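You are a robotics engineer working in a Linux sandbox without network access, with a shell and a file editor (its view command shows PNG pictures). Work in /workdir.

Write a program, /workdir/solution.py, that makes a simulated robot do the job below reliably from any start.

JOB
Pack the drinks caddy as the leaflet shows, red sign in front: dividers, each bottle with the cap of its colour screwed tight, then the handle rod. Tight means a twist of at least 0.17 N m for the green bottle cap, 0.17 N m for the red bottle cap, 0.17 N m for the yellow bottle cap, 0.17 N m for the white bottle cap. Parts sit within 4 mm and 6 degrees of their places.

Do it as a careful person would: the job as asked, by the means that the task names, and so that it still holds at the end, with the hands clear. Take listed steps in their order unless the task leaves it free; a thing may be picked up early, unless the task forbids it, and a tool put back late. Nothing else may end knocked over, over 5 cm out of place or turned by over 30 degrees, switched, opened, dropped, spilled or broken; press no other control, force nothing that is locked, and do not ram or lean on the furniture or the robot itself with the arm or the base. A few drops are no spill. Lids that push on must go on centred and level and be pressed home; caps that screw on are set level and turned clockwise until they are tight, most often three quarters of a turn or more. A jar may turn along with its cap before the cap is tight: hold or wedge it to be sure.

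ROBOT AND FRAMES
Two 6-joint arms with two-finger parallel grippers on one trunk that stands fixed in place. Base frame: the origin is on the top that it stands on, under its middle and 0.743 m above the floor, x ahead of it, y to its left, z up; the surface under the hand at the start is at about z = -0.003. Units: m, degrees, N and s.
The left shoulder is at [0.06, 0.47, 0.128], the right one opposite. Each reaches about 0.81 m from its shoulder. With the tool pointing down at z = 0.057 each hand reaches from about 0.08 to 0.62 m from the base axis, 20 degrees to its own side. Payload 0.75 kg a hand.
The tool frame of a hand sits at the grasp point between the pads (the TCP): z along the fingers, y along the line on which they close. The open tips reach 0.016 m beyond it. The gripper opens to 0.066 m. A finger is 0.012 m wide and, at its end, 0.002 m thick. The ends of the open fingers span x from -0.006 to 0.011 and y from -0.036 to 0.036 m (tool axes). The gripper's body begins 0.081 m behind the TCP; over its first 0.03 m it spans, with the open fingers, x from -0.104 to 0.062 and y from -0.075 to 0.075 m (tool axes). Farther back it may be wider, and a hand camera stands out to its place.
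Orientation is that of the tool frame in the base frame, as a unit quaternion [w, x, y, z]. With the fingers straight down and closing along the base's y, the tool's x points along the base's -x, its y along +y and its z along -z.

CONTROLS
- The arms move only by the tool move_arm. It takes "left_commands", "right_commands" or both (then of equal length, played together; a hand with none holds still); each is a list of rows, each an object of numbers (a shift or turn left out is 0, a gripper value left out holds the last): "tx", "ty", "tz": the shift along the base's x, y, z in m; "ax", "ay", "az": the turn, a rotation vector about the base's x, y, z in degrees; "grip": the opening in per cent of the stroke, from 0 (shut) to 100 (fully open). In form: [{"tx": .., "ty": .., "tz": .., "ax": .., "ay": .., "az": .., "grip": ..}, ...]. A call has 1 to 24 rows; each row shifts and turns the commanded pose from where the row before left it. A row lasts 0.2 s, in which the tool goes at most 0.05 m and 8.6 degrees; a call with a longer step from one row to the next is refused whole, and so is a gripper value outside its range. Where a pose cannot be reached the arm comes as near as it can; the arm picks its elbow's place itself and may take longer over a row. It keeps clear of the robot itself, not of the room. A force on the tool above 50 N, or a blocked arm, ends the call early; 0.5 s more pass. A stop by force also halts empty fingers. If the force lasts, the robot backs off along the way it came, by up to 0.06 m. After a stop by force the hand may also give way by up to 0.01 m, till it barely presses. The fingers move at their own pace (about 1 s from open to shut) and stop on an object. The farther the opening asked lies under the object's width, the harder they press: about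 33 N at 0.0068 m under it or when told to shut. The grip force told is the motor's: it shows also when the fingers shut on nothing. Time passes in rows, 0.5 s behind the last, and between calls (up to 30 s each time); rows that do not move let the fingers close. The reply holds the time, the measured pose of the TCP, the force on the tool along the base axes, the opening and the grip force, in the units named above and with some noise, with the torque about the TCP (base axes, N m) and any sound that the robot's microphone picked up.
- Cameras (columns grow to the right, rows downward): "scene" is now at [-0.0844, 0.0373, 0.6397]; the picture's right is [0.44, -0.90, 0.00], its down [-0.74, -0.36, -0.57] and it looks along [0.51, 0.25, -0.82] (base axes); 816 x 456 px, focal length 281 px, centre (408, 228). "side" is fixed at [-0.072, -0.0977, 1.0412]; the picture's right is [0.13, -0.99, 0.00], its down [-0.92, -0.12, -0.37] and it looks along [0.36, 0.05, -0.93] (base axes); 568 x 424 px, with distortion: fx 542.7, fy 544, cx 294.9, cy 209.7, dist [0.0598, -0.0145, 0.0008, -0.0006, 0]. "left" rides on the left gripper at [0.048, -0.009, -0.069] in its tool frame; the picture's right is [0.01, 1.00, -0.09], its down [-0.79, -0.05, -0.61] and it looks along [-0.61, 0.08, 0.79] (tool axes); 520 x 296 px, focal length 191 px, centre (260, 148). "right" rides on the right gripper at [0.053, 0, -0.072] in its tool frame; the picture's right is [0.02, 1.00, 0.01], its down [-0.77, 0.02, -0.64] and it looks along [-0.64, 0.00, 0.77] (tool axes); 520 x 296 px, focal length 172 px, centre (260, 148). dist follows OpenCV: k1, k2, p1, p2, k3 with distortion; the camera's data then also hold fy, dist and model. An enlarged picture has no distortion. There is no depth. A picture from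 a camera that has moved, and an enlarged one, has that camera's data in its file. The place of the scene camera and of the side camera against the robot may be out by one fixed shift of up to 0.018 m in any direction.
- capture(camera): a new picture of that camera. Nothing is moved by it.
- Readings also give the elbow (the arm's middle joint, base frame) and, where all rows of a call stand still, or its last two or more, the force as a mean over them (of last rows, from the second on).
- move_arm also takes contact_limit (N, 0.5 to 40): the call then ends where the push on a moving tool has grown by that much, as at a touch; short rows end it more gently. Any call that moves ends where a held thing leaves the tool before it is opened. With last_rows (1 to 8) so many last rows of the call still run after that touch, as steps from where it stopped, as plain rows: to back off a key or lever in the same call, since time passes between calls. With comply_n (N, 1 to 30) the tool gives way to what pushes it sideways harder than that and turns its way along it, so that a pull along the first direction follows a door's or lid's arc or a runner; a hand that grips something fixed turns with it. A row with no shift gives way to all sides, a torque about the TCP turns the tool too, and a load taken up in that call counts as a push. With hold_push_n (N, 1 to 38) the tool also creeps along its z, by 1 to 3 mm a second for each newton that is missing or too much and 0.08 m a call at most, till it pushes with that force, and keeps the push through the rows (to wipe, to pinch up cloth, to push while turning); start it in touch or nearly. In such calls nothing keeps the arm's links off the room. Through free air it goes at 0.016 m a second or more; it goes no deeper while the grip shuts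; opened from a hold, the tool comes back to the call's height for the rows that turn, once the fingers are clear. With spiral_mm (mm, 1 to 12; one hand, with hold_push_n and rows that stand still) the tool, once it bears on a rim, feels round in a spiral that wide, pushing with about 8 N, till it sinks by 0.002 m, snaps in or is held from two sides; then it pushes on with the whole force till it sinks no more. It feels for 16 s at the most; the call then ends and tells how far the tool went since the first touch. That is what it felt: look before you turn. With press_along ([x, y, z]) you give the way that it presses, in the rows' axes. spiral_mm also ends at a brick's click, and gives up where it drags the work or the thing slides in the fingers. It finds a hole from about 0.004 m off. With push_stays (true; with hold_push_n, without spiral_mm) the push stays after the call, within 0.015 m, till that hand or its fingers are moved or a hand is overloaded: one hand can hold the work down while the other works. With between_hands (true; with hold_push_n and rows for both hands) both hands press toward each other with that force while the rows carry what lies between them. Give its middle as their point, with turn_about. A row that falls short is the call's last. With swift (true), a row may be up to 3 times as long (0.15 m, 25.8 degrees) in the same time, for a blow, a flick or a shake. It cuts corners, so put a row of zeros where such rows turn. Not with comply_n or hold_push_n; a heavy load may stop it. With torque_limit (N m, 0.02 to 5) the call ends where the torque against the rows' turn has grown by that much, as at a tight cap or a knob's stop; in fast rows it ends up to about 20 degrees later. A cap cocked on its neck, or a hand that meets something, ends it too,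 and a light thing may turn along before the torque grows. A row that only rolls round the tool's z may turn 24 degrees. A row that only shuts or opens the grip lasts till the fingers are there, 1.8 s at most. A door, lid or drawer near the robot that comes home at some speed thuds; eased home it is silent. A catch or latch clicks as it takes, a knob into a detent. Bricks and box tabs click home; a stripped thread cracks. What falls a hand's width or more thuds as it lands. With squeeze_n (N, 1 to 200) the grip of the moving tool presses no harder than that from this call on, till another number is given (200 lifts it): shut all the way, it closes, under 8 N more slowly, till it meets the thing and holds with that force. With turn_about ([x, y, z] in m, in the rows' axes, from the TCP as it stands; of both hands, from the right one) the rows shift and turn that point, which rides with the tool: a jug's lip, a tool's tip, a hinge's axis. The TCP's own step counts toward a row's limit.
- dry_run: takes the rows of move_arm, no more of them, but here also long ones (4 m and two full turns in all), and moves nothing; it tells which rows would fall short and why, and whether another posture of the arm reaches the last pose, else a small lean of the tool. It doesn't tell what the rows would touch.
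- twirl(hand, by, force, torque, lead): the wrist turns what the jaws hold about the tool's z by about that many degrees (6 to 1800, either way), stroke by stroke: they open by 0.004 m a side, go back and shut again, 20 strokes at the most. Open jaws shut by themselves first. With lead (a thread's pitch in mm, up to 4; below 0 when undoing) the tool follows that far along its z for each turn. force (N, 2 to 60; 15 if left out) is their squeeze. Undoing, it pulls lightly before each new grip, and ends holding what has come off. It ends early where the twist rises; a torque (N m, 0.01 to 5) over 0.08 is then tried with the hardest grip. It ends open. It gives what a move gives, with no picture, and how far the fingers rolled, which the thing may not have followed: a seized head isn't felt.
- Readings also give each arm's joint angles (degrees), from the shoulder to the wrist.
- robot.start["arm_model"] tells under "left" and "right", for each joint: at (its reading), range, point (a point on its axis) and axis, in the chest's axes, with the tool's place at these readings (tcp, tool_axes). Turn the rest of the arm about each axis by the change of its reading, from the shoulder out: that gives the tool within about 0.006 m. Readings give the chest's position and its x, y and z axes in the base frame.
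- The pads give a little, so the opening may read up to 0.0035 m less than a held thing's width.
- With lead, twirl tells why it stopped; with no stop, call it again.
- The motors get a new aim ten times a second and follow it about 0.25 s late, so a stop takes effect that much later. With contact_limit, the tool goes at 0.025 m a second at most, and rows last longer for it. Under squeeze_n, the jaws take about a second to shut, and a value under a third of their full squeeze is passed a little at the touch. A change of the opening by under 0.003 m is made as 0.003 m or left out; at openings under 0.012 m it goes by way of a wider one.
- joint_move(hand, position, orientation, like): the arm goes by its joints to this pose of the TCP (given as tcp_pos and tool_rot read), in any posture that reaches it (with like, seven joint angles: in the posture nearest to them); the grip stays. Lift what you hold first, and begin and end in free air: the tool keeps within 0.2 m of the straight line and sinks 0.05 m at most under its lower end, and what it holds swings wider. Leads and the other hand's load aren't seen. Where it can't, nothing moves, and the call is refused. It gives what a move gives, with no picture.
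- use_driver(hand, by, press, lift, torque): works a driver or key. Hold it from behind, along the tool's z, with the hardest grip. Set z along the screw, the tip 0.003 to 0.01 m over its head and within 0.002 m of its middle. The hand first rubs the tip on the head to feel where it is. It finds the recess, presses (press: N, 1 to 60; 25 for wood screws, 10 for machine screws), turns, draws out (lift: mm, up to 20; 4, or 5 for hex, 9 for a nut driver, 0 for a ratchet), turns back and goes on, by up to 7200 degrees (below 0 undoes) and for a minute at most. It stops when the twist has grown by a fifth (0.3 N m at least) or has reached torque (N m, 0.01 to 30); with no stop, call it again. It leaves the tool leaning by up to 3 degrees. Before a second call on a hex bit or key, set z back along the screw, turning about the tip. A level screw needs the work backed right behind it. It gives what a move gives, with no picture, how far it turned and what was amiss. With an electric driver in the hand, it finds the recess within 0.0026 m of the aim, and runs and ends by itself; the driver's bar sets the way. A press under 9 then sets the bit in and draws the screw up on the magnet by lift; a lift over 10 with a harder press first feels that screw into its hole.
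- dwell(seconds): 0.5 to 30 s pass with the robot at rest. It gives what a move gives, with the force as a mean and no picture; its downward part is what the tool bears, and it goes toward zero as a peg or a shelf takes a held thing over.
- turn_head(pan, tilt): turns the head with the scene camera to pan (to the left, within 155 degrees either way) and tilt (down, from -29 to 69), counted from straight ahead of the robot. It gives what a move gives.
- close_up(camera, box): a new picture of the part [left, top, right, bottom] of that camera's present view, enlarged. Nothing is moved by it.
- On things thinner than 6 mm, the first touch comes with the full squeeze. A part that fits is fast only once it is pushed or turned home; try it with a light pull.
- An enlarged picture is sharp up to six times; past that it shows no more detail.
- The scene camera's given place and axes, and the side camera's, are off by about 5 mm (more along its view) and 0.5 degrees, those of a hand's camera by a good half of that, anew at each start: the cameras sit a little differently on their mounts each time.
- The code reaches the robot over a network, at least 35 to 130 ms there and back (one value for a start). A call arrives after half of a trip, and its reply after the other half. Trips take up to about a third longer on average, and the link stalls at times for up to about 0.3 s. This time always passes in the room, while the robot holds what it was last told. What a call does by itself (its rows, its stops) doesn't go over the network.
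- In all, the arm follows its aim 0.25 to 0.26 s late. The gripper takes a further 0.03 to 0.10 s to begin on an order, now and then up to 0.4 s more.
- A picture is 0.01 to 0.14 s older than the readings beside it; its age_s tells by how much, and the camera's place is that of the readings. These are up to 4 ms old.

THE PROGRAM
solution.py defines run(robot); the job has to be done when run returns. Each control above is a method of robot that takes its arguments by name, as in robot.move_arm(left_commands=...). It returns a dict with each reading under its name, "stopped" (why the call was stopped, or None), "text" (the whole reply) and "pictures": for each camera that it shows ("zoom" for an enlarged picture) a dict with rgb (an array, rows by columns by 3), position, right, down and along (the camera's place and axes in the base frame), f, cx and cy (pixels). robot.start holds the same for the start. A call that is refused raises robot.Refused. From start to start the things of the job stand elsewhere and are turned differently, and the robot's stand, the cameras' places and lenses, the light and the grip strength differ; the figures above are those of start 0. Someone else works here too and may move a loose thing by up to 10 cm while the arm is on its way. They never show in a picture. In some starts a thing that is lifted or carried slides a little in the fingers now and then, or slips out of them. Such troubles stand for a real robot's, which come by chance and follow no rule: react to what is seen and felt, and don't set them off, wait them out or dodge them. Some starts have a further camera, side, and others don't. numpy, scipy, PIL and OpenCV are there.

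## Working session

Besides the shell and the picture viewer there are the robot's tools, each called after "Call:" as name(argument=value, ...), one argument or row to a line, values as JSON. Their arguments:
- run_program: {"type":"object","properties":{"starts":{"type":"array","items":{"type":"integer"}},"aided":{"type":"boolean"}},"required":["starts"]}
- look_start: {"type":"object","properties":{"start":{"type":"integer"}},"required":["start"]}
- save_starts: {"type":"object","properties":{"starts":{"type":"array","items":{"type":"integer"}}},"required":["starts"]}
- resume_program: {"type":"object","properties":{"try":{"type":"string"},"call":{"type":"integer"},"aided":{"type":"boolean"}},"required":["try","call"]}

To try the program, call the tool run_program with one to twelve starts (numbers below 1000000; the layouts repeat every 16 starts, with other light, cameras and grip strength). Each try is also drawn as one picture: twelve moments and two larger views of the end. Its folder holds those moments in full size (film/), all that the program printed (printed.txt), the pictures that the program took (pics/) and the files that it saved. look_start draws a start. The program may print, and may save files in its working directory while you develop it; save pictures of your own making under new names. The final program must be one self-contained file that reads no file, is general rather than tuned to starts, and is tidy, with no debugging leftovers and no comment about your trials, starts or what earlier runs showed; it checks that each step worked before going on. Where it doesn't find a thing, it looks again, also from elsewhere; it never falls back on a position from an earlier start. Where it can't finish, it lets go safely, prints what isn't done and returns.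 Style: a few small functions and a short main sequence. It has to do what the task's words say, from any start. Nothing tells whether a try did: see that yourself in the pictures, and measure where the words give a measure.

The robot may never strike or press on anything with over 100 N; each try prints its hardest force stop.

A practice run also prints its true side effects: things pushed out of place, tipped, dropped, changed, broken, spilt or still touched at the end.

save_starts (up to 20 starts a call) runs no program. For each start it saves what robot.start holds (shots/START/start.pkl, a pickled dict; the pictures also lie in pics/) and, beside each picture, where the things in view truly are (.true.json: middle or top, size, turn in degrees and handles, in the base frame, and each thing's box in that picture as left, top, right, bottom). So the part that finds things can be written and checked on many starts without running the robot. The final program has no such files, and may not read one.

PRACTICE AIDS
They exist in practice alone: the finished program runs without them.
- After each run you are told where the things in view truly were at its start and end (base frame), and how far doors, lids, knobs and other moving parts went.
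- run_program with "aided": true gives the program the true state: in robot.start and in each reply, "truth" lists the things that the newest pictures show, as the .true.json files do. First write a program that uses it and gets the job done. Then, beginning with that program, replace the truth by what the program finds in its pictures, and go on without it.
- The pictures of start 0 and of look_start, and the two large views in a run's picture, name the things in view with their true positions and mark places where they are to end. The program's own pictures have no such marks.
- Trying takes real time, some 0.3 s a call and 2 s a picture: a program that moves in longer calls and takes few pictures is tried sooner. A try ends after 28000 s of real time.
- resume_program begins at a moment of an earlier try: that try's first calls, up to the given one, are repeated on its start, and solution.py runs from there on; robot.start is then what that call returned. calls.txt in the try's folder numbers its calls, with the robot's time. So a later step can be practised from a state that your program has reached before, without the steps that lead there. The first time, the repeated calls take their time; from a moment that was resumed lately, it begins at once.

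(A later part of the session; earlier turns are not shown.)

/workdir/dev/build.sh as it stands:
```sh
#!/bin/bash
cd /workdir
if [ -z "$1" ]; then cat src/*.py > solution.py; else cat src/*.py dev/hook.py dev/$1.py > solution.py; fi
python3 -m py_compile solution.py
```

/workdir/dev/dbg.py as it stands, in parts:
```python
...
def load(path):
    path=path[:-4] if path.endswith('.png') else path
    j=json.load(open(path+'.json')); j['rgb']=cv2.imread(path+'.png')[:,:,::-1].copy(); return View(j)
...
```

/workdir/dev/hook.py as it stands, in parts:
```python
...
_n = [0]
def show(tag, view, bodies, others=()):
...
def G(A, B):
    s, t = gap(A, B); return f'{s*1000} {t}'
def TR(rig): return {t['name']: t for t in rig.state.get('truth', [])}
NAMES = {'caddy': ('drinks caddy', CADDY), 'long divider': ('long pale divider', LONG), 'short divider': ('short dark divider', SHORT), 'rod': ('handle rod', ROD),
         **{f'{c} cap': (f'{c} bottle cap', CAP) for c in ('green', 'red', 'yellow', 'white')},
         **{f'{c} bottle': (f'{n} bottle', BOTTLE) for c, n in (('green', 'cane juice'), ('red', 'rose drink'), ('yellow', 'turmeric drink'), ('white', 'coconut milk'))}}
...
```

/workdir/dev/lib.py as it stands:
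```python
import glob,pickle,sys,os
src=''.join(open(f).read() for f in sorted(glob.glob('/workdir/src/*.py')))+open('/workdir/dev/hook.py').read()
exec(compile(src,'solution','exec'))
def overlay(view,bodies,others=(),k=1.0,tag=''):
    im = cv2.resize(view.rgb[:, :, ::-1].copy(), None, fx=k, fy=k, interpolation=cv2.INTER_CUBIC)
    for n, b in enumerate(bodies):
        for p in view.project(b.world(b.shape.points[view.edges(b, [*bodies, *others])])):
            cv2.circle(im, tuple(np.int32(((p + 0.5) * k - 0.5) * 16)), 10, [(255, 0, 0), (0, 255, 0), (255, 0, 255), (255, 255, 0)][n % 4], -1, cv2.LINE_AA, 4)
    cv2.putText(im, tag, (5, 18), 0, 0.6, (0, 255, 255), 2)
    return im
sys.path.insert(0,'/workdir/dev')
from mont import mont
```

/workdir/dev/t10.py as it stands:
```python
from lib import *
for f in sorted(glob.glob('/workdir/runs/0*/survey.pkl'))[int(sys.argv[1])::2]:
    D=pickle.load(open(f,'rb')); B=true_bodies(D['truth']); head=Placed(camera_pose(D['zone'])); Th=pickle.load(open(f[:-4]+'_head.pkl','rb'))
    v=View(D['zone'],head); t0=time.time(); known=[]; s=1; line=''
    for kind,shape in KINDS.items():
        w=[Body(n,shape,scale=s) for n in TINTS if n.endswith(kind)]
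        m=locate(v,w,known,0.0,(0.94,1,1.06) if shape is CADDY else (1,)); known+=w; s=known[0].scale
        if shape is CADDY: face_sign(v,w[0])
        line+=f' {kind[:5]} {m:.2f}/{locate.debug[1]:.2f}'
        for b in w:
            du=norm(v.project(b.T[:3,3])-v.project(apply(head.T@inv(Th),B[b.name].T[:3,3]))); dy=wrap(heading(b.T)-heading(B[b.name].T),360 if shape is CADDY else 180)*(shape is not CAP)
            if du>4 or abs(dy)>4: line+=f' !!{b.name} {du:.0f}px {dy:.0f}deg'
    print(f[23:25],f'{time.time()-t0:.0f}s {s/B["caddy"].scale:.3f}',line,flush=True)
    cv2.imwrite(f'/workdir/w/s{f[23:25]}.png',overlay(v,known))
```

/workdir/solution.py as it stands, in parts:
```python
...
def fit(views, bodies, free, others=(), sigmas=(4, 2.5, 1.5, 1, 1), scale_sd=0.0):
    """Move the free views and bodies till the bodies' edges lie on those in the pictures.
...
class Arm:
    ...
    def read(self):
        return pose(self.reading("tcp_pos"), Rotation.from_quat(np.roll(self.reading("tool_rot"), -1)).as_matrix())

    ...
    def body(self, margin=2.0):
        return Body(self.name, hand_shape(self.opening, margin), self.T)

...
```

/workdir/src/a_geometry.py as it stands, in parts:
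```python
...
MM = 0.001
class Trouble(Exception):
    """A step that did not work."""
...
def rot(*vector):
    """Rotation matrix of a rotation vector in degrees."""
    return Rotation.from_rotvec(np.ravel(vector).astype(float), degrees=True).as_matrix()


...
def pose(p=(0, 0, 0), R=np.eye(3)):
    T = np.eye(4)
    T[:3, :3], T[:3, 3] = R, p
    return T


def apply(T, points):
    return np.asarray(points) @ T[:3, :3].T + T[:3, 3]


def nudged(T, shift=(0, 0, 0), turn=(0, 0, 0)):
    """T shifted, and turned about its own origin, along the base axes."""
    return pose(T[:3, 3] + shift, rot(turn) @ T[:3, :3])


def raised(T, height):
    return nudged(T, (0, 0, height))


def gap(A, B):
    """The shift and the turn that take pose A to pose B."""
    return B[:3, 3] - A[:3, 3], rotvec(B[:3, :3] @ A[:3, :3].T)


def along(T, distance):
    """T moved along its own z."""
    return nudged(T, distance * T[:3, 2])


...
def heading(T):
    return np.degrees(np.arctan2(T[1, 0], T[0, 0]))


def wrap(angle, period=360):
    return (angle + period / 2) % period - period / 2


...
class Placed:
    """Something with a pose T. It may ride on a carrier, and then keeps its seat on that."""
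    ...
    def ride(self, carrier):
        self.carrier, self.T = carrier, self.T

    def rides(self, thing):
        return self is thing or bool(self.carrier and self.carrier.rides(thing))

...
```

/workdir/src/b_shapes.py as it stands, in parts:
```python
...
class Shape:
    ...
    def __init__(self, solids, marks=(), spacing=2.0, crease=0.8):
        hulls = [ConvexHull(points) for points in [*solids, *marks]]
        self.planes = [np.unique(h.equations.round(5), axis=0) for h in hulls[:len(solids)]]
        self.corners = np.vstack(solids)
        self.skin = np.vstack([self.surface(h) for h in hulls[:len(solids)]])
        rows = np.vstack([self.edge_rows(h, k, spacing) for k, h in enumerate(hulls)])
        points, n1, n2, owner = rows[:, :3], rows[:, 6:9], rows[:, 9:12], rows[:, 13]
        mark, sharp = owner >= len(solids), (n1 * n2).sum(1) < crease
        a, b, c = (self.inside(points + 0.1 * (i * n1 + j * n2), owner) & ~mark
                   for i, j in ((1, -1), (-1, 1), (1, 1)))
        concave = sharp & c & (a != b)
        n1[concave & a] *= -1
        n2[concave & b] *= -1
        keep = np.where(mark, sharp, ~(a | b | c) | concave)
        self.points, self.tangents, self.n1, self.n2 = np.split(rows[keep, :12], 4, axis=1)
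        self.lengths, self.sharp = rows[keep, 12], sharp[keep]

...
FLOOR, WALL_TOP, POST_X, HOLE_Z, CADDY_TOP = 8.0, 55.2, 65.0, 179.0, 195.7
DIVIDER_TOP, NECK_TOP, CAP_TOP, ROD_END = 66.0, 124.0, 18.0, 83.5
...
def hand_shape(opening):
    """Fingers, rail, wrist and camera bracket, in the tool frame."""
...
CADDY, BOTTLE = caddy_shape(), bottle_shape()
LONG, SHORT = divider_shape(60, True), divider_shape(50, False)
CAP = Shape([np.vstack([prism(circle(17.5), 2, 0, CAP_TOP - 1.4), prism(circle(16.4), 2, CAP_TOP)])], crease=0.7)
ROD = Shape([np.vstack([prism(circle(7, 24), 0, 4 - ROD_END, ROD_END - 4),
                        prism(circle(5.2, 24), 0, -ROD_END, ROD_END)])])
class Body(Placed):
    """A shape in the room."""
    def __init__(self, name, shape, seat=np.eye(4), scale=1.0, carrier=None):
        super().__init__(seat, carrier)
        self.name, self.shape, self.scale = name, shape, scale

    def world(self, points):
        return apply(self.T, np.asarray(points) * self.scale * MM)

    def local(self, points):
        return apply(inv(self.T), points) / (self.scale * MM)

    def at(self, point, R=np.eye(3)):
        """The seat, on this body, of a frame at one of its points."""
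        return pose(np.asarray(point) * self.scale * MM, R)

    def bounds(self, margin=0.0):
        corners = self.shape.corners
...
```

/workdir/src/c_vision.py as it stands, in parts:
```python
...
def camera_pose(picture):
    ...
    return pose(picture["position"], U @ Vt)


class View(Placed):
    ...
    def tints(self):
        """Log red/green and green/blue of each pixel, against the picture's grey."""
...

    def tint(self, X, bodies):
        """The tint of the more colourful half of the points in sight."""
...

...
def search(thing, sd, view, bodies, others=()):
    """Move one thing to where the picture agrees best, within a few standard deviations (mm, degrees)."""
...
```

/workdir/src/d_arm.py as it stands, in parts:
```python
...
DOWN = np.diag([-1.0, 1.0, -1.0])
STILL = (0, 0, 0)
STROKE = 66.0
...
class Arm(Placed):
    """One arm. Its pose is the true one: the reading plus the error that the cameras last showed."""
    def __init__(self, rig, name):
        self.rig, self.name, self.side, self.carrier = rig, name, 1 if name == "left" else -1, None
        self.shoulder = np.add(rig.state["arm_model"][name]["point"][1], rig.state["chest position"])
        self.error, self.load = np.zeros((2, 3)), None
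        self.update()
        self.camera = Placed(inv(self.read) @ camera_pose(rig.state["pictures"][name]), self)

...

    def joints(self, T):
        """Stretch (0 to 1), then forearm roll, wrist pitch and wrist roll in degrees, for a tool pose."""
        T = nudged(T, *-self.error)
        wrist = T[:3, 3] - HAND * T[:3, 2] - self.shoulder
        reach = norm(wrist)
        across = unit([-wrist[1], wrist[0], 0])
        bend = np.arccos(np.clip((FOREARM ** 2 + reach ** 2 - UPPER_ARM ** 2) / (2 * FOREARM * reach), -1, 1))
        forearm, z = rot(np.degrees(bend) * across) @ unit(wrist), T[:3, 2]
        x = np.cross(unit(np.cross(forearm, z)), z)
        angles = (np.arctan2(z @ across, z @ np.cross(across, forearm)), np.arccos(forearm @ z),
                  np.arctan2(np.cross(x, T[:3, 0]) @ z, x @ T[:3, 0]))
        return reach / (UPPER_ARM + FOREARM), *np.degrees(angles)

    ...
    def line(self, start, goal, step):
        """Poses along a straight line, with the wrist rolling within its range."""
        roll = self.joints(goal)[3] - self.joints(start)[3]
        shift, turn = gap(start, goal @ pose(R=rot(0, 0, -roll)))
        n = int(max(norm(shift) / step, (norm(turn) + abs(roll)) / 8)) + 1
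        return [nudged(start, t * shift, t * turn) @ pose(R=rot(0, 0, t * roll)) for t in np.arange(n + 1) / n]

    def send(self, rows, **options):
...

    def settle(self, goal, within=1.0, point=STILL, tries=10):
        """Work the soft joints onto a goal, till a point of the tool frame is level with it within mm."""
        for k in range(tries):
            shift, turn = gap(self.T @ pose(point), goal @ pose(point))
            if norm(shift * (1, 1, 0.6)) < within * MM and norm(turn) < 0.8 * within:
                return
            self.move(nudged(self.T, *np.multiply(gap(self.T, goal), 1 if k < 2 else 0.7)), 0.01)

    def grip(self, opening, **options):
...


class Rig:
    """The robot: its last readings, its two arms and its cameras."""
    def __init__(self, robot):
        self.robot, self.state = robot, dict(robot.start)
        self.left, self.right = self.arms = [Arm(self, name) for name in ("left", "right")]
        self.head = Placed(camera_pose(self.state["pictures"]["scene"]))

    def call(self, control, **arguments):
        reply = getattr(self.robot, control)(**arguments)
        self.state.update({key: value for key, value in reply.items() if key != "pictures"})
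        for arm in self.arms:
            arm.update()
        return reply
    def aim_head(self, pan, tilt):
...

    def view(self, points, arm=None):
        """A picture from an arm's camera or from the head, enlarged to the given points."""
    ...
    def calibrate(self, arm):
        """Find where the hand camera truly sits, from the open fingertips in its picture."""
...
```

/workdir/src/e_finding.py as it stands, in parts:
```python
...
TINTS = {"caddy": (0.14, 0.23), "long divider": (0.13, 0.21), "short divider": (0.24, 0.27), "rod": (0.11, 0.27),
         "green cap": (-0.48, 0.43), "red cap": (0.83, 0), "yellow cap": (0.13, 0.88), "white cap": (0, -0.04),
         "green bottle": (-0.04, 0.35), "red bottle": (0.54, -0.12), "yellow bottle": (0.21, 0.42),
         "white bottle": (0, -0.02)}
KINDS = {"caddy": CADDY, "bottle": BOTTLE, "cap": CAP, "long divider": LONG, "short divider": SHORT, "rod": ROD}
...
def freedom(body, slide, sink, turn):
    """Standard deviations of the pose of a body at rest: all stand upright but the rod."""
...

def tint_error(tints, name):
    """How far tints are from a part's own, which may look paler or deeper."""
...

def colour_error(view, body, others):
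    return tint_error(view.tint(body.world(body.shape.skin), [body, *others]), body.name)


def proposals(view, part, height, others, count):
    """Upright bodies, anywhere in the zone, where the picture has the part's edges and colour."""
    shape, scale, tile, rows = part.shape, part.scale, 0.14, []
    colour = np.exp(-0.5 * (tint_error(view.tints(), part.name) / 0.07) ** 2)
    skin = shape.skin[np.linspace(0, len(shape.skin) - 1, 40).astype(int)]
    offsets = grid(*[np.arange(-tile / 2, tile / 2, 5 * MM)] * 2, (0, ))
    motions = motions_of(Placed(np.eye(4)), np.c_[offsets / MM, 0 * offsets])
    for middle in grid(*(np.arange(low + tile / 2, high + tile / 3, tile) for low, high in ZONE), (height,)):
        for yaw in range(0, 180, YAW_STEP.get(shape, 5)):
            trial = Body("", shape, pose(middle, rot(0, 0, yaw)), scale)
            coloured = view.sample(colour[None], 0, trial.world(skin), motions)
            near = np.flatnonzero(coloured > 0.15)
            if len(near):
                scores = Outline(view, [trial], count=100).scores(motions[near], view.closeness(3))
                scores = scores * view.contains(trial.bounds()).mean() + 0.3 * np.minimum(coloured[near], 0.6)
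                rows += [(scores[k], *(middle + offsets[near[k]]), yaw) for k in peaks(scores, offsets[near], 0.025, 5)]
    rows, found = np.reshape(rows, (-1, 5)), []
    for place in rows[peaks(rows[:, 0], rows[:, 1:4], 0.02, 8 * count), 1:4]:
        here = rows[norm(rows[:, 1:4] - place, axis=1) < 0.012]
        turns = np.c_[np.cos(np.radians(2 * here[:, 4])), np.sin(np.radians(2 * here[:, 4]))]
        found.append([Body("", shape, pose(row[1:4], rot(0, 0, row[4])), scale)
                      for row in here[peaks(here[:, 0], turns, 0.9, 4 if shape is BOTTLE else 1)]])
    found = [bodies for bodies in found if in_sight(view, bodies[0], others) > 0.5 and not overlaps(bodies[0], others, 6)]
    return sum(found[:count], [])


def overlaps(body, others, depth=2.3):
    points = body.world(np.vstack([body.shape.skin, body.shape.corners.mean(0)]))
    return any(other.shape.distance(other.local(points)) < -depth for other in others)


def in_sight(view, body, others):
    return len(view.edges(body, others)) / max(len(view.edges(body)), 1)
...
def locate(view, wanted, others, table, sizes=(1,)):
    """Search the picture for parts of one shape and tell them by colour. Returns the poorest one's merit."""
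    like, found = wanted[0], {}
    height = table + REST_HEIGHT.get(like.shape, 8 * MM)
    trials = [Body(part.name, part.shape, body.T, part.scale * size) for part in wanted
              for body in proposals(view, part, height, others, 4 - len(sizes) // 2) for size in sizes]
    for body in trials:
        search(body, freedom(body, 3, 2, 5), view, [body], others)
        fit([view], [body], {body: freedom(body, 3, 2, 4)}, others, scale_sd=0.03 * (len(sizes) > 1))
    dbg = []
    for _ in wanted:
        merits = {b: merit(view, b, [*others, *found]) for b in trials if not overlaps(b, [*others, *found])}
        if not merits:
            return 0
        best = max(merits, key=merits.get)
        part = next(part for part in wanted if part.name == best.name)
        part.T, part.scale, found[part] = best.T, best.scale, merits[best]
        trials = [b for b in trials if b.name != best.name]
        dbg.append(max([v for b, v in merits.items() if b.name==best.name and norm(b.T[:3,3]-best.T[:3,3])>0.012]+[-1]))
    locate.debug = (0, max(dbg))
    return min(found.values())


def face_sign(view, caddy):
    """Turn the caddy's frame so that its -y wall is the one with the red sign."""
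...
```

```bash
cd /workdir; python3 - <<'E'
import re
p='src/e_finding.py'; s=open(p).read()
s=s.replace('''"green bottle": (-0.04, 0.35), "red bottle": (0.54, -0.12), "yellow bottle": (0.21, 0.42),
         "white bottle": (0, -0.02)}''','''"green bottle": (-0.06, 0.52), "red bottle": (0.9, -0.27), "yellow bottle": (0.25, 0.9),
         "white bottle": (0.01, -0.02)}''')
s=s.replace('''def colour_error(view, body, others):
    return tint_error(view.tint(body.world(body.shape.skin), [body, *others]), body.name)
''','''def coloured_points(shape):
    """Where a shape shows its colour: a bottle does on its shoulder."""
    return shape.skin[abs(shape.skin[:, 2] - 94) < 8] if shape is BOTTLE else shape.skin


def colour_error(view, body, others):
    return tint_error(view.tint(body.world(coloured_points(body.shape)), [body, *others]), body.name)
''')
s=s.replace('''    skin = shape.skin[np.linspace(0, len(shape.skin) - 1, 40).astype(int)]
''','''    skin = np.random.default_rng(0).choice(coloured_points(shape), 40)
''')
s=s.replace("np.exp(-0.5 * (tint_error(view.tints(), part.name) / 0.07) ** 2)","np.exp(-0.5 * (tint_error(view.tints(), part.name) / (0.06 + 0.08 * norm(TINTS[part.name]))) ** 2)")
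open(p,'w').write(s)
E
cd dev; (python3 t10.py 0 & python3 t10.py 1; wait) 2>&1
```

```text
16 26s 0.999  caddy 0.65/0.65 bottl 0.67/0.42 cap 0.64/0.27 long  0.73/-1.00 short 0.60/-1.00 rod 0.84/0.69
17 26s 1.004  caddy 0.74/0.34 bottl 0.59/0.51 cap 0.62/0.32 long  0.65/0.41 short 0.57/0.26 rod 0.78/0.38
18 26s 0.990  caddy 0.62/0.24 bottl 0.60/0.40 !!red bottle 0px 74deg cap 0.64/0.50 long  0.65/0.24 short 0.61/0.31 rod 0.73/0.57
19 27s 0.993  caddy 0.59/0.21 bottl 0.45/0.43 cap 0.57/0.46 long  0.58/0.47 short 0.60/0.57 !!short divider 68px -41deg rod 0.83/0.65
20 25s 1.007  caddy 0.63/0.26 bottl 0.59/0.41 cap 0.61/0.34 long  0.58/-1.00 short 0.70/0.30 rod 0.84/0.65
21 27s 1.010  caddy 0.64/0.28 !!caddy 0px 180deg bottl 0.54/0.46 cap 0.60/0.40 long  0.63/-1.00 short 0.59/-1.00 rod 0.82/0.35
22 25s 0.989  caddy 0.73/0.26 bottl 0.52/0.44 cap 0.60/0.25 long  0.70/0.12 short 0.52/0.13 rod 0.84/0.63
23 26s 1.007  caddy 0.74/0.73 bottl 0.59/0.47 cap 0.62/0.43 long  0.63/0.42 short 0.58/0.44 rod 0.85/0.46
24 25s 1.003  caddy 0.65/0.18 bottl 0.67/0.42 cap 0.61/0.34 long  0.66/0.48 short 0.62/0.29 rod 0.80/0.41
25 25s 0.998  caddy 0.70/0.30 bottl 0.43/0.40 !!yellow bottle 12px -48deg cap 0.52/0.38 long  0.64/0.35 short 0.62/0.23 rod 0.77/0.59
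26 24s 1.009  caddy 0.78/0.30 bottl 0.58/0.45 cap 0.61/0.30 long  0.68/0.45 short 0.74/-1.00 rod 0.84/0.42
28 25s 1.002  caddy 0.64/0.15 bottl 0.63/0.51 cap 0.57/0.35 long  0.56/0.48 short 0.66/0.42 rod 0.82/0.65
29 25s 1.008  caddy 0.69/0.69 bottl 0.66/0.45 cap 0.65/0.22 long  0.59/0.51 short 0.53/0.19 rod 0.83/0.43
30 26s 0.994  caddy 0.58/0.28 bottl 0.59/0.40 cap 0.56/0.28 long  0.62/0.25 short 0.60/0.28 rod 0.81/0.38
31 25s 1.018  caddy 0.71/0.71 bottl 0.56/0.45 cap 0.61/0.35 long  0.64/-1.00 short 0.72/0.35 rod 0.83/0.63
```

```bash
cd /workdir; cat dev/mont.py; python3 - <<'E'
import cv2,numpy as np
ims=[cv2.imread(f'/workdir/w/s{n}.png') for n in (19,25)]
print(ims[0].shape)
cv2.imwrite('/workdir/w/m.png',np.vstack(ims))
E
```

```text
import sys,cv2,numpy as np
def mont(files,cols,out='w/m.png',scale=1.0):
    g=[cv2.imread(f) if isinstance(f,str) else f for f in files]
    if scale!=1: g=[cv2.resize(a,None,fx=scale,fy=scale,interpolation=cv2.INTER_AREA if scale<1 else cv2.INTER_CUBIC) for a in g]
    H=max(a.shape[0] for a in g); W=max(a.shape[1] for a in g)
    rows=(len(g)+cols-1)//cols
    im=np.zeros((rows*H,cols*W,3),np.uint8)
    for i,a in enumerate(g): im[i//cols*H:i//cols*H+a.shape[0],i%cols*W:i%cols*W+a.shape[1]]=a
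    cv2.imwrite('/workdir/'+out,im)
if __name__=='__main__': mont(sys.argv[3:],int(sys.argv[1]),scale=float(sys.argv[2]))
(456, 816, 3)
```

View /workdir/w/m.png

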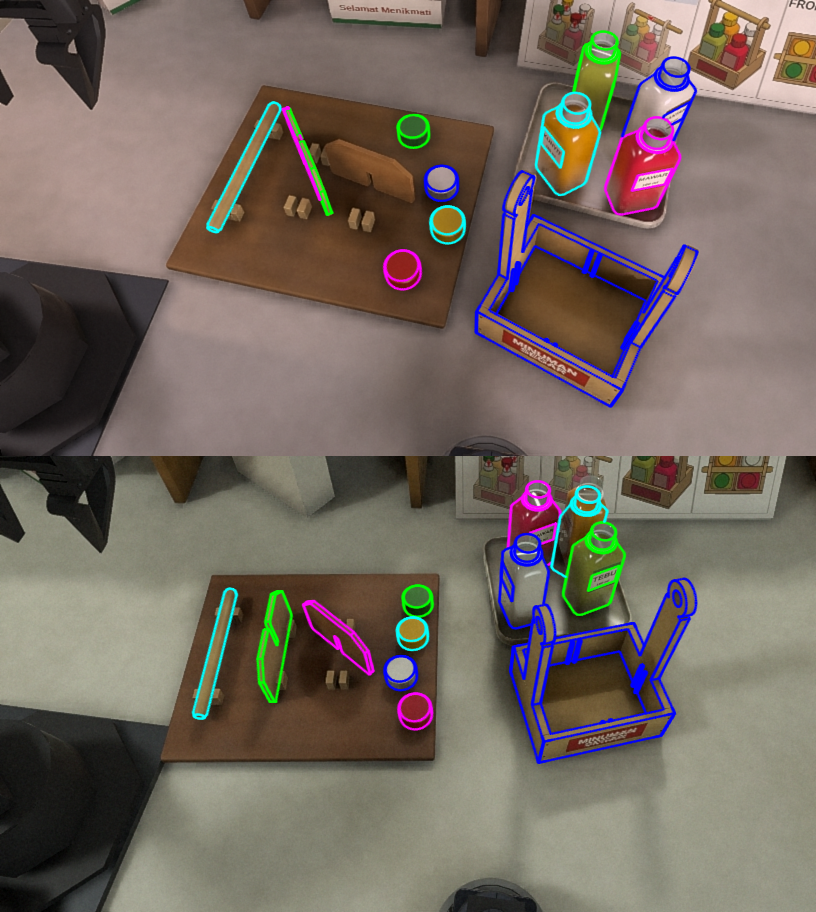

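```bash
cd /workdir; python3 - <<'E'
import json
d=json.load(open('shots/0/pics/'+[f for f in __import__('os').listdir('shots/0/pics') if f.endswith('scene.true.json')][0]))
for t in (d if isinstance(d,list) else d.get('things',d)):
    print(str(t)[:330])
E
cat dev/e4.py; cd dev; python3 -c "
from lib import *
for n,s in dict(CADDY=CADDY,BOTTLE=BOTTLE,LONG=LONG,CAP=CAP,ROD=ROD,H=hand_shape(40)).items(): print(n,len(s.points),len(s.skin),len(s.corners),[len(p) for p in s.planes])
"
```

```text
{'name': 'drinks caddy', 'centre': [0.231, -0.067, 0.096], 'size': [0.141, 0.117, 0.198], 'yaw': -118.0, 'tilt': 0, 'foot_top_z': [-0.003, 0.195], 'box': [463, 231, 570, 341]}
{'name': 'long pale divider', 'centre': [0.345, 0.263, 0.04], 'size': [0.121, 0.005, 0.067], 'yaw': -127.0, 'tilt': 0, 'foot_top_z': [0.007, 0.074], 'box': [387, 186, 409, 229]}
{'name': 'short dark divider', 'centre': [0.341, 0.192, 0.04], 'size': [0.101, 0.005, 0.067], 'yaw': 177.0, 'tilt': 0, 'foot_top_z': [0.007, 0.074], 'box': [411, 199, 431, 237]}
{'name': 'cane juice bottle', 'centre': [0.503, -0.119, 0.065], 'size': [0.051, 0.041, 0.126], 'yaw': 55.0, 'tilt': 0, 'foot_top_z': [0.002, 0.128], 'box': [536, 188, 574, 225]}
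{'name': 'rose drink bottle', 'centre': [0.494, -0.048, 0.065], 'size': [0.051, 0.041, 0.126], 'yaw': -9.0, 'tilt': 0, 'foot_top_z': [0.002, 0.128], 'box': [519, 181, 544, 224]}
{'name': 'turmeric drink bottle', 'centre': [0.416, -0.023, 0.065], 'size': [0.051, 0.041, 0.126], 'yaw': -97.0, 'tilt': 0, 'foot_top_z': [0.002, 0.128], 'box': [494, 199, 528, 241]}
{'name': 'coconut milk bottle', 'centre': [0.413, -0.117, 0.065], 'size': [0.051, 0.041, 0.126], 'yaw': 61.0, 'tilt': 0, 'foot_top_z': [0.002, 0.128], 'box': [529, 214, 568, 257]}
{'name': 'handle rod', 'centre': [0.349, 0.334, 0.025], 'size': [0.17, 0.014, 0.014], 'yaw': 177.0, 'tilt': 0, 'foot_top_z': [0.018, 0.032], 'box': [357, 179, 393, 222]}
{'name': 'green bottle cap', 'centre': [0.314, 0.108, 0.016], 'size': [0.036, 0.036, 0.018], 'yaw': 149.0, 'tilt': 0, 'foot_top_z': [0.007, 0.025], 'box': [439, 233, 453, 248]}
{'name': 'red bottle cap', 'centre': [0.423, 0.136, 0.016], 'size': [0.036, 0.036, 0.018], 'yaw': 68.0, 'tilt': 0, 'foot_top_z': [0.007, 0.025], 'box': [445, 201, 458, 214]}
{'name': 'yellow bottle cap', 'centre': [0.364, 0.12, 0.016], 'size': [0.036, 0.036, 0.018], 'yaw': -163.0, 'tilt': 0, 'foot_top_z': [0.007, 0.025], 'box': [442, 218, 456, 232]}
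{'name': 'white bottle cap', 'centre': [0.254, 0.117, 0.016], 'size': [0.036, 0.036, 0.018], 'yaw': 6.0, 'tilt': 0, 'foot_top_z': [0.007, 0.025], 'box': [426, 250, 441, 266]}
{'name': 'divider board', 'centre': [0.343, 0.228, 0.01], 'size': [0.254, 0.294, 0.026], 'yaw': -3.0, 'tilt': 0, 'foot_top_z': [-0.003, 0.023], 'box': [339, 172, 475, 280]}
{'name': 'bottle tray', 'centre': [0.454, -0.08, 0.004], 'size': [0.17, 0.17, 0.014], 'yaw': -99.0, 'tilt': 0, 'foot_top_z': [-0.003, 0.011], 'box': [489, 198, 569, 267]}
{'name': 'packed snack box', 'centre': [0.689, 0.19, 0.228], 'size': [0.167, 0.115, 0.057], 'yaw': -88.0, 'tilt': 0, 'foot_top_z': [0.2, 0.257], 'box': [452, 57, 485, 107]}
{'name': 'packed snack box', 'centre': [0.699, 0.188, 0.171], 'size': [0.167, 0.115, 0.057], 'yaw': -90.0, 'tilt': 0, 'foot_top_z': [0.143, 0.2], 'box': [441, 107, 481, 123]}
def run(robot):
    rig=Rig(robot); L,R=rig.arms
    L.move(pose((0.2,0.36,0.27),DOWN)); R.move(pose((0.2,-0.36,0.27),DOWN))
    rig.call('turn_head',pan=8,tilt=56)
    out={}
    r=rig.call('capture',camera='scene'); out['whole']=r['pictures']['scene']; out['truth']=r['truth']; H=View(out['whole']).T
    def zoom(points):
        whole=View(out['whole']); uv = np.clip(whole.project(points), 0, whole.size)
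        half = np.clip(max(np.ptp(uv, axis=0) / whole.size) / 2, 1 / 12, 1 / 2) * whole.size
        middle = np.clip((uv.min(0) + uv.max(0)) / 2, half, whole.size - half)
        box = [int(v) for v in (*(middle - half), *(middle + half))]
        return rig.call("close_up", camera='scene', box=box)["pictures"]["zoom"]
    out['zone']=zoom(np.array([(0.06,-0.2,0),(0.06,0.42,0),(0.54,-0.22,0.13),(0.52,0.42,0.05)]))
    c=true_bodies(out['truth'])['caddy']
    out['caddy']=zoom(c.world(grid((-85,85),(-72,72),(-10,205))))
    pickle.dump(out,open('survey.pkl','wb'))
    print([rig.calibrate(a) for a in rig.arms])
    looks=[]
    def look(a,p,yaw,tilt=0):
        T=pose(p,rot(0,0,yaw)@rot(0,-tilt,0)@DOWN)
        if a.slack(T)<0: print('skip',p); return
        a.move(T); r=rig.call('capture',camera=a.name)
        looks.append(dict(arm=a.name,read=a.read(),mount=a.mount,joints=a.reading('joint angles'),pic=r['pictures'][a.name]))
    for args in [((0.16,0.3,0.15),0),((0.16,0.2,0.15),0),((0.2,0.2,0.14),20),((0.3,0.36,0.14),-90),((0.42,0.3,0.14),-120),((0.4,0.2,0.14),-120),((0.3,0.2,0.14),-90),((0.2,0.2,0.14),-90),((0.2,0.14,0.14),-90),
                 ((0.2,0.14,0.24),-90),((0.2,0.06,0.25),-90),((0.15,0.06,0.25),-45),((0.12,0.15,0.2),-60),((0.2,0.15,0.2),-90,20),((0.3,0.15,0.2),-120,20),((0.3,0.1,0.2),-60)]: look(L,*args)
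    L.move(pose((0.2,0.36,0.27),DOWN))
    for args in [((0.2,-0.3,0.15),60),((0.2,-0.22,0.15),90),((0.3,-0.26,0.15),60),((0.4,-0.26,0.17),90),((0.4,-0.26,0.25),90),((0.3,-0.15,0.25),60),((0.2,-0.15,0.25),90),((0.2,-0.06,0.25),90),((0.15,-0.06,0.25),45),
                 ((0.3,-0.1,0.25),45,30),((0.42,-0.1,0.2),45,30),((0.35,-0.2,0.2),120,20),((0.25,-0.22,0.15),100,30),((0.12,-0.2,0.2),60)]: look(R,*args)
    pickle.dump(dict(looks=looks,truth=out['truth'],model=robot.start['arm_model'],chest=robot.start['chest position']),open('looks.pkl','wb'))
CADDY 3056 3504 248 [6, 6, 6, 6, 34, 6, 6, 6, 6, 6, 6, 6, 34, 6, 6, 6, 6]
BOTTLE 1926 956 180 [54, 34, 34]
LONG 470 556 36 [9, 9, 6]
CAP 512 208 96 [66]
ROD 2160 432 96 [74]
H 97 3346 64 [14, 14, 6, 6, 6, 6]
```

```bash
cd /workdir; python3 - <<'E'
p='src/e_finding.py'; s=open(p).read()
s=s.replace("    dbg = []\n","")
s=s[:s.index("        dbg.append")]+s[s.index("    return min(found.values())"):]
s=s.replace('''def overlaps(body, others, depth=2.3):
    points = body.world(np.vstack([body.shape.skin, body.shape.corners.mean(0)]))
    return any(other.shape.distance(other.local(points)) < -depth for other in others)
''','''def overlaps(body, others, depth=2.3):
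    """Whether it lies within another body. Thin parts stand well apart."""
    points = body.world(np.vstack([body.shape.skin, body.shape.corners.mean(0)]))
    return any(other.shape.distance(other.local(points)) < (3 if {body.shape, other.shape} == {LONG, SHORT} else -depth)
               for other in others)
''')
s=s.rstrip()+'''


def survey(rig):
    """Check each part that is not in a hand by the head camera, and search for those that are missing."""
    view = rig.view(np.array([(0.06, -0.2, 0), (0.06, 0.42, 0), (0.54, -0.22, 0.13), (0.52, 0.42, 0.05)]))
    caddy = rig.parts["caddy"]
    for kind, shape in KINDS.items():
        missing = [part for name, part in rig.parts.items() if name.endswith(kind) and not part.known]
        if not missing:
            continue
        for part in missing:
            part.carrier, part.scale = None, caddy.scale
        found = locate(view, missing, rig.known(), 0, (0.94, 1, 1.06) if shape is CADDY else (1,))
        if found < 0.35:
            raise Trouble(f"a {kind} is not to be seen")
        for part in missing:
            part.known = True
        if shape is CADDY:
            face_sign(view, caddy)


'''
open(p,'w').write(s)

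p='src/b_shapes.py'; s=open(p).read()
s=s.replace('''        self.name, self.shape, self.scale = name, shape, scale
''','''        self.name, self.shape, self.scale, self.known = name, shape, scale, False
''')
s=s.replace('''        self.corners = np.vstack(solids)
''','''        self.corners = np.vstack(solids)
        self.middle, self.radius = (self.corners.min(0) + self.corners.max(0)) / 2, norm(np.ptp(self.corners, axis=0)) / 2
''')
s=s.rstrip()+'''

    def distance(self, other):
        """How near another body comes, in mm; 30 at the most."""
        if norm(self.local(other.world(other.shape.middle)) - self.shape.middle) > 1.1 * (self.shape.radius + other.shape.radius) + 30:
            return 30
        return min(self.shape.distance(self.local(other.world(other.shape.points[::3]))),
                   other.shape.distance(other.local(self.world(self.shape.corners))))


'''
open(p,'w').write(s)

p='src/d_arm.py'; s=open(p).read()
s=s.replace("self.error, self.load = np.zeros((2, 3)), None","self.error, self.load, self.seen = np.zeros((2, 3)), None, None")
s=s.replace('''    def joints(self, T):''','''    def doubt(self):
        """Standard deviations of its pose (mm, degrees): they grow with the way since the last look."""
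        if self.seen is None:
            return np.array([8, 8, 8, 3, 3, 4.5])
        shift, turn = gap(self.seen, self.read)
        return np.array([1, 1, 1, 0.35, 0.35, 0.45]) * min(1 + 20 * norm(shift) + 0.04 * norm(turn), 5)

    def pivot(self):
        """The frame that is steered: at the foot of the load, or else the tool's."""
        return pose(self.load.seat[:3, 3]) if self.load else np.eye(4)

    def joints(self, T):''')
s=s.replace('''        shift, turn = gap(start, goal @ pose(R=rot(0, 0, -roll)))
        n = int(max(norm(shift) / step, (norm(turn) + abs(roll)) / 8)) + 1
        return [nudged(start, t * shift, t * turn) @ pose(R=rot(0, 0, t * roll)) for t in np.arange(n + 1) / n]
''','''        start, goal = start @ self.pivot(), goal @ self.pivot()
        shift, turn = gap(start, goal @ pose(R=rot(0, 0, -roll)))
        n = int(max(norm(shift) / step, (norm(turn) + abs(roll)) / 8)) + 1
        return [nudged(start, t * shift, t * turn) @ pose(R=rot(0, 0, t * roll)) @ inv(self.pivot())
                for t in np.arange(n + 1) / n]
''')
s=s.replace('''    def settle(self, goal, within=1.0, point=STILL, tries=10):
        """Work the soft joints onto a goal, till a point of the tool frame is level with it within mm."""
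        for k in range(tries):
            shift, turn = gap(self.T @ pose(point), goal @ pose(point))
            if norm(shift * (1, 1, 0.6)) < within * MM and norm(turn) < 0.8 * within:
                return
''','''    def miss(self, goal):
        """How far it is from a goal, as one figure in mm."""
        shift, turn = gap(self.T @ self.pivot(), goal @ self.pivot())
        return max(norm(shift * (1, 1, 0.6)) / MM, norm(turn * (0.7, 0.7, 1.2)))

    def settle(self, goal, within=1.0, tries=10):
        """Work the soft joints onto a goal, in free air."""
        for k in range(tries):
            if self.miss(goal) < within:
                return
''')
s=s.replace('''        self.head = Placed(camera_pose(self.state["pictures"]["scene"]))
''','''        self.head = Placed(camera_pose(self.state["pictures"]["scene"]))
        self.parts = {name: Body(name, shape) for kind, shape in KINDS.items() for name in TINTS if name.endswith(kind)}
        self.caddy = self.parts["caddy"]

    def known(self):
        return [part for part in self.parts.values() if part.known]
''')
open(p,'w').write(s.rstrip()+"\n\n\n")
E
cat > src/f_planning.py <<'E'
# ---------------------------------------------------------------- planning

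PINCH = np.array([3.5, 0, 9]) * MM


def clearances(rig, T, opening, load=None, ignore=None):
    """The room in mm between each part and a hand at T with its load."""
    tool = Placed(T)
    moving = [Body("", hand_shape(round(opening)), carrier=tool)]
    moving += [Body("", load.shape, load.seat, load.scale, tool)] if load else []
    return np.array([min(body.distance(part) for body in moving) for part in rig.known()
                     if part is not ignore and not (load and part.rides(load))] + [30])


def leg_cost(rig, arm, start, goal):
    """The length of a straight move, plus penalties for passing near things or the ends of the arm's range."""
    poses = arm.line(start, goal, 0.02)
    cost = norm(gap(start, goal)[0])
    for T in poses[1:]:
        room = clearances(rig, T, arm.opening, arm.load)
        low = (apply(T, arm.pivot()[:3, 3])[2] - rig.caddy.T[2, 3]) / MM - 20
        cost += 0.1 * (np.maximum(1 - np.r_[room, low] / 20, 0) ** 3).sum() + 3 * (room < 0).sum()
        cost += 2 * max(0.15 - arm.slack(T), 0) + 0.3 * max(T[0, 3] - 0.45, 0)
    return cost


def travel(rig, arm, goal):
    """Go to a pose by the cheapest way: straight, or by a detour at either end."""
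    sides = ((0, 0), (-0.07, 0), (0.07, 0), (0, 0.1 * arm.side))
    detours = [STILL] + [(*side, up) for up in (0.03, 0.08, 0.14) for side in sides]
    exits = [(leg_cost(rig, arm, arm.T, T) * any(d), T) for d in detours for T in [nudged(arm.T, d)]]
    entries = [(leg_cost(rig, arm, T, goal) * any(d), T) for d in detours for T in [nudged(goal, d)]]
    ways = sorted(((a + b + norm(gap(A, B)[0]), a + b, A, B) for a, A in exits for b, B in entries), key=lambda w: w[0])
    best = np.inf, None, None
    for least, ends, A, B in ways[:60]:
        if least < best[0]:
            best = min(best, (ends + leg_cost(rig, arm, A, B), A, B), key=lambda w: w[0])
    for T in (*best[1:], goal):
        if arm.miss(T) > 12 or T is goal:
            arm.move(T)


def grasp(part, point, azimuth, tilt):
    """The pose of the tool, in the part's frame, that pinches one of its points."""
    return part.at(point, rot(0, 0, azimuth) @ rot(0, tilt, 0) @ DOWN) @ pose(-PINCH)


def ease(rig, arm, T, opening, part):
    """How comfortable a hand pose is: below 0 it is out of reach or collides, 1 is all that can be asked."""
    slack = min(arm.slack(T), arm.slack(raised(T, 0.07)) + 0.2, 1)
    return slack if slack < 0 else min(2 * slack, 1, clearances(rig, T, opening, ignore=part).min() / 15)


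def choose(rig, arms, part, grasps, goals, opening):
    """The best (merit, arm, grasp, goal) to take a part from where it is to one of the goals."""
    options = []
    for arm in arms:
        for hold, bonus in grasps:
            T = part.T @ hold
            here = ease(rig, arm, T, opening + 14, part) + 0.2
            bonus -= 0.0005 * norm(gap(arm.T, T)[1]) + 0.1 * norm(gap(arm.T, T)[0])
            for goal in goals if here > 0 else ():
                there = ease(rig, arm, goal @ hold, opening + 4, part)
                options.append((min(here, there) + 0.1 * (here + there) + bonus, arm, hold, goal))
    return max(options, key=lambda option: option[0], default=(-1, None, None, None))


E
cat > src/g_handling.py <<'E'
# ---------------------------------------------------------------- handling

PLAY = [2, 0.4, 2, 0.6, 2, 0.6]


def look(rig, arm, target, margin=25, head=False):
    """Correct the poses of an arm, its load and a target by the cameras. Returns the share of edges seen of each part."""
    points = np.vstack([body.bounds(margin) for body in (target, arm.load) if body])
    views = [rig.view(points, arm)] + ([rig.view(points)] if head else [])
    bodies, free = rig.known(), {arm: arm.doubt()}
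    if free[arm][0] > 2:
        search(arm, free[arm], views[0], bodies)
    if arm.load:
        free[arm.load] = PLAY
        search(arm.load, PLAY, views[0], bodies)
    if target is not rig.caddy and not target.carrier and target is not arm.load:
        fit(views[:1], bodies, free)
        free[target] = freedom(target, 3, 1.5, 20 if target.shape is BOTTLE else 3)
        search(target, free[target], views[0], bodies)
    elif head:
        free[rig.caddy] = [1, 1, 0.5, 0.2, 0.2, 0.7]
    shares = fit(views, bodies, free)
    arm.seen = arm.read
    return shares


def park(rig, arm):
    travel(rig, arm, pose((0.2, 0.36 * arm.side, 0.27), rot(0, 0, -75 * arm.side) @ DOWN))


def pick(rig, arms, part, grasps, goals, width):
    """Take hold of a part so that it can go to one of the goals. Returns the arm and that goal."""
    width *= part.scale
    for back, margin in ((0.07, 80), (0.03, 20)):
        merit, arm, hold, goal = choose(rig, arms, part, grasps, goals, width)
        if merit < 0:
            raise Trouble(f"there is no way to take the {part.name}")
        arms = [arm]
        if abs(arm.opening - min(width + 18, STROKE)) > 3:
            arm.grip(width + 18)
        travel(rig, arm, along(part.T @ hold, -back))
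        if look(rig, arm, part, margin)[part] < 0.3:
            part.known = False
            raise Trouble(f"the {part.name} is not where it was")
    arm.settle(along(part.T @ hold, -0.025), 1.5)
    arm.move(part.T @ hold, 0.01)
    arm.settle(part.T @ hold, 1.2, 5)
    arm.grip(0)
    if abs(arm.opening - width + 1.5) > 3.5:
        raise Trouble(f"the fingers missed the {part.name}")
    part.ride(arm)
    arm.load = part
    return arm, goal


def release(arm, carrier=None, wider=10):
    """Let go of the load and draw the fingers back."""
    arm.load.ride(carrier)
    arm.load = None
    arm.grip(arm.opening + wider)
    arm.move(along(arm.T, -0.035), 0.012)


def holding(arm, T):
    """The tool pose that puts the load at T."""
    return T @ inv(arm.load.seat)


def align(rig, arm, place, within, looks=4):
    """Bring the load to a place in the caddy's frame, by eye."""
    for _ in range(looks):
        look(rig, arm, rig.caddy, 10, head=True)
        goal = holding(arm, rig.caddy.T @ place)
        if arm.miss(goal) < within:
            return
        arm.settle(goal, 0.7 * within)


E
cat > src/h_job.py <<'E'
# ---------------------------------------------------------------- the job

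CADDY_SPOT = pose((0.16, -0.045, 0), rot(0, 0, -90))


def prepare(rig):
    for arm in rig.arms:
        rig.calibrate(arm)
        arm.move(raised(arm.T, 0.04))
        park(rig, arm)
    rig.aim_head(8, 56)
    survey(rig)
    for arm in rig.arms:
        look(rig, arm, rig.caddy, 120)


def place_caddy(rig):
    caddy = rig.caddy
    goal = raised(CADDY_SPOT, caddy.T[2, 3])
    grasps = [(grasp(caddy, (x, 0, CADDY_TOP - 15), azimuth, 0), 0) for x in (-POST_X, POST_X) for azimuth in (-90, 90)]
    arm, _ = pick(rig, rig.arms, caddy, grasps, [goal], 9)
    arm.move(raised(arm.T, 0.035), 0.01)
    above = raised(goal, 0.035)
    arm.move(holding(arm, pose(above[:3, 3], caddy.T[:3, :3])), 0.02)
    arm.move(holding(arm, pose(above[:3, 3], rot(0, 0, wrap(-90 - heading(caddy.T))) @ caddy.T[:3, :3])))
    arm.settle(holding(arm, raised(goal, 0.015)), 2)
    arm.move(raised(arm.T, -0.019), 0.006)
    release(arm)
    park(rig, arm)
    caddy.T = goal
    view = rig.view(caddy.bounds(30))
    search(caddy, freedom(caddy, 5, 1, 4), view, [caddy])
    fit([view], [caddy], {caddy: [3, 3, 1, 0.3, 0.3, 3]})


def insert_divider(rig, name):
    caddy, part = rig.caddy, rig.parts[name]
    long = part.shape is LONG
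    seats = [caddy.at((0, 0, FLOOR), rot(0, 0, yaw + (0 if long else 90))) for yaw in (0, 180)]
    grasps = [(grasp(part, (x, 0, DIVIDER_TOP - 15), azimuth, tilt), -0.003 * abs(x) - 0.003 * abs(tilt))
              for x in (-26, -16, 16, 26) for azimuth in (0, 180) for tilt in (-25, -12, 0, 12, 25)]
    arm, goal = pick(rig, [rig.left], part, grasps, [caddy.T @ seat for seat in seats], 5)
    seat = inv(caddy.T) @ goal
    arm.move(raised(arm.T, 0.04), 0.012)
    rib = (53.4 - FLOOR) * caddy.scale * MM
    if long:
        entry = max((nudged(seat, (0, 0, 0.07), (0, 0, yaw)) for yaw in (-40, 40)),
                    key=lambda s: clearances(rig, holding(arm, caddy.T @ s), 5, part).min())
        travel(rig, arm, holding(arm, caddy.T @ entry))
        align(rig, arm, entry, 1.5)
    else:
        travel(rig, arm, holding(arm, caddy.T @ raised(seat, 0.085)))
        align(rig, arm, raised(seat, 0.073), 1.2)
    align(rig, arm, raised(seat, rib + 0.005), 0.6)
    arm.move(raised(arm.T, -0.015), 0.004)
    look(rig, arm, caddy, 10, head=True)
    arm.move(raised(holding(arm, caddy.T @ seat), -0.003), 0.006)
    look(rig, arm, caddy, 10, head=True)
    release(arm, caddy)
    park(rig, arm)
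E
cat >> dev/hook.py <<'E'
def rel(rig, b):
    """estimated and true pose of b in the caddy frame (mm, yaw)"""
    T = TR(rig); c = rig.caddy
    e = np.r_[apply(inv(c.T), b.world(b.shape.middle)) * 1000, wrap(heading(b.T) - heading(c.T), 180)]
    t, tc = T.get(NAMES[b.name][0]), T.get('drinks caddy')
    if not t or not tc: return f'est {e}'
    C = pose((*tc['centre'][:2], tc['foot_top_z'][0]), rot(0, 0, tc['yaw']))
    return f"est {e} true {np.r_[apply(inv(C), t['centre']) * 1000, wrap(t['yaw'] - tc['yaw'], 180)]} tilt {t['tilt']}"
def trace_calls():
    g = globals()
    _view = Rig.view
    def view(self, points, arm=None):
        v = _view(self, points, arm); self.recent = (getattr(self, 'recent', []) + [v])[-2:]; return v
    Rig.view = view
    _call = Rig.call
    def call(self, control, **k):
        self.n = getattr(self, 'n', 0) + 1
        r = _call(self, control, **k)
        if r.get('stopped'): print(f'   #{self.n} STOP', r['stopped'])
        if 'sound' in r and r['sound']: print(f'   #{self.n} sound', r['sound'])
        return r
    Rig.call = call
    _look = g['look']
    def look(rig, arm, target, *a, **k):
        T0 = arm.T; t0 = time.time(); rig.recent = []
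        s = _look(rig, arm, target, *a, **k)
        for v in rig.recent: show(target.name.replace(' ', '_'), v, rig.known())
        print(f'#{rig.n} v{_n[0]} look {arm.name} {target.name} {s[target]:.2f}', f'load {s[arm.load]:.2f} {rel(rig, arm.load)}' if arm.load else '', 'corr', G(T0, arm.T), f'{time.time() - t0:.0f}s')
        return s
    g['look'] = look
    _choose = g['choose']
    def choose(rig, arms, part, *a):
        t0 = time.time(); r = _choose(rig, arms, part, *a)
        if r[1]: print(f'choose {part.name} {r[0]:.2f} {r[1].name} at', apply(r[2], PINCH) * 1000, 'z', r[2][:3, 2], 'x', (r[3] @ r[2])[:3, 0], f'{time.time() - t0:.1f}s')
        return r
    g['choose'] = choose
    _move = Arm.move
    def move(self, goal, *a, **k):
        far = norm(gap(self.T, goal)[0]) > 0.008
        _move(self, goal, *a, **k)
        if far and VERBOSE: print(f'   #{self.rig.n} move {self.name}', goal[:3, 3] * 1000, 'left', G(self.T, goal), 'F', self.rig.state[self.name + '_ft_force'])
    Arm.move = move
VERBOSE = True
E
cat > dev/e5.py <<'E'
trace_calls()
def run(robot):
    rig = Rig(robot); t0=time.time()
    prepare(rig); print('scale', rig.caddy.scale, time.time()-t0)
    place_caddy(rig)
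    print('caddy', rig.caddy.T[:3,3], heading(rig.caddy.T), TR(rig).get('drinks caddy'))
    insert_divider(rig, 'long divider')
    insert_divider(rig, 'short divider')
    print(time.time()-t0)
E
dev/build.sh e5 && cd dev && python3 -c "
from lib import *
print('ok')"
```

```text
ok
```

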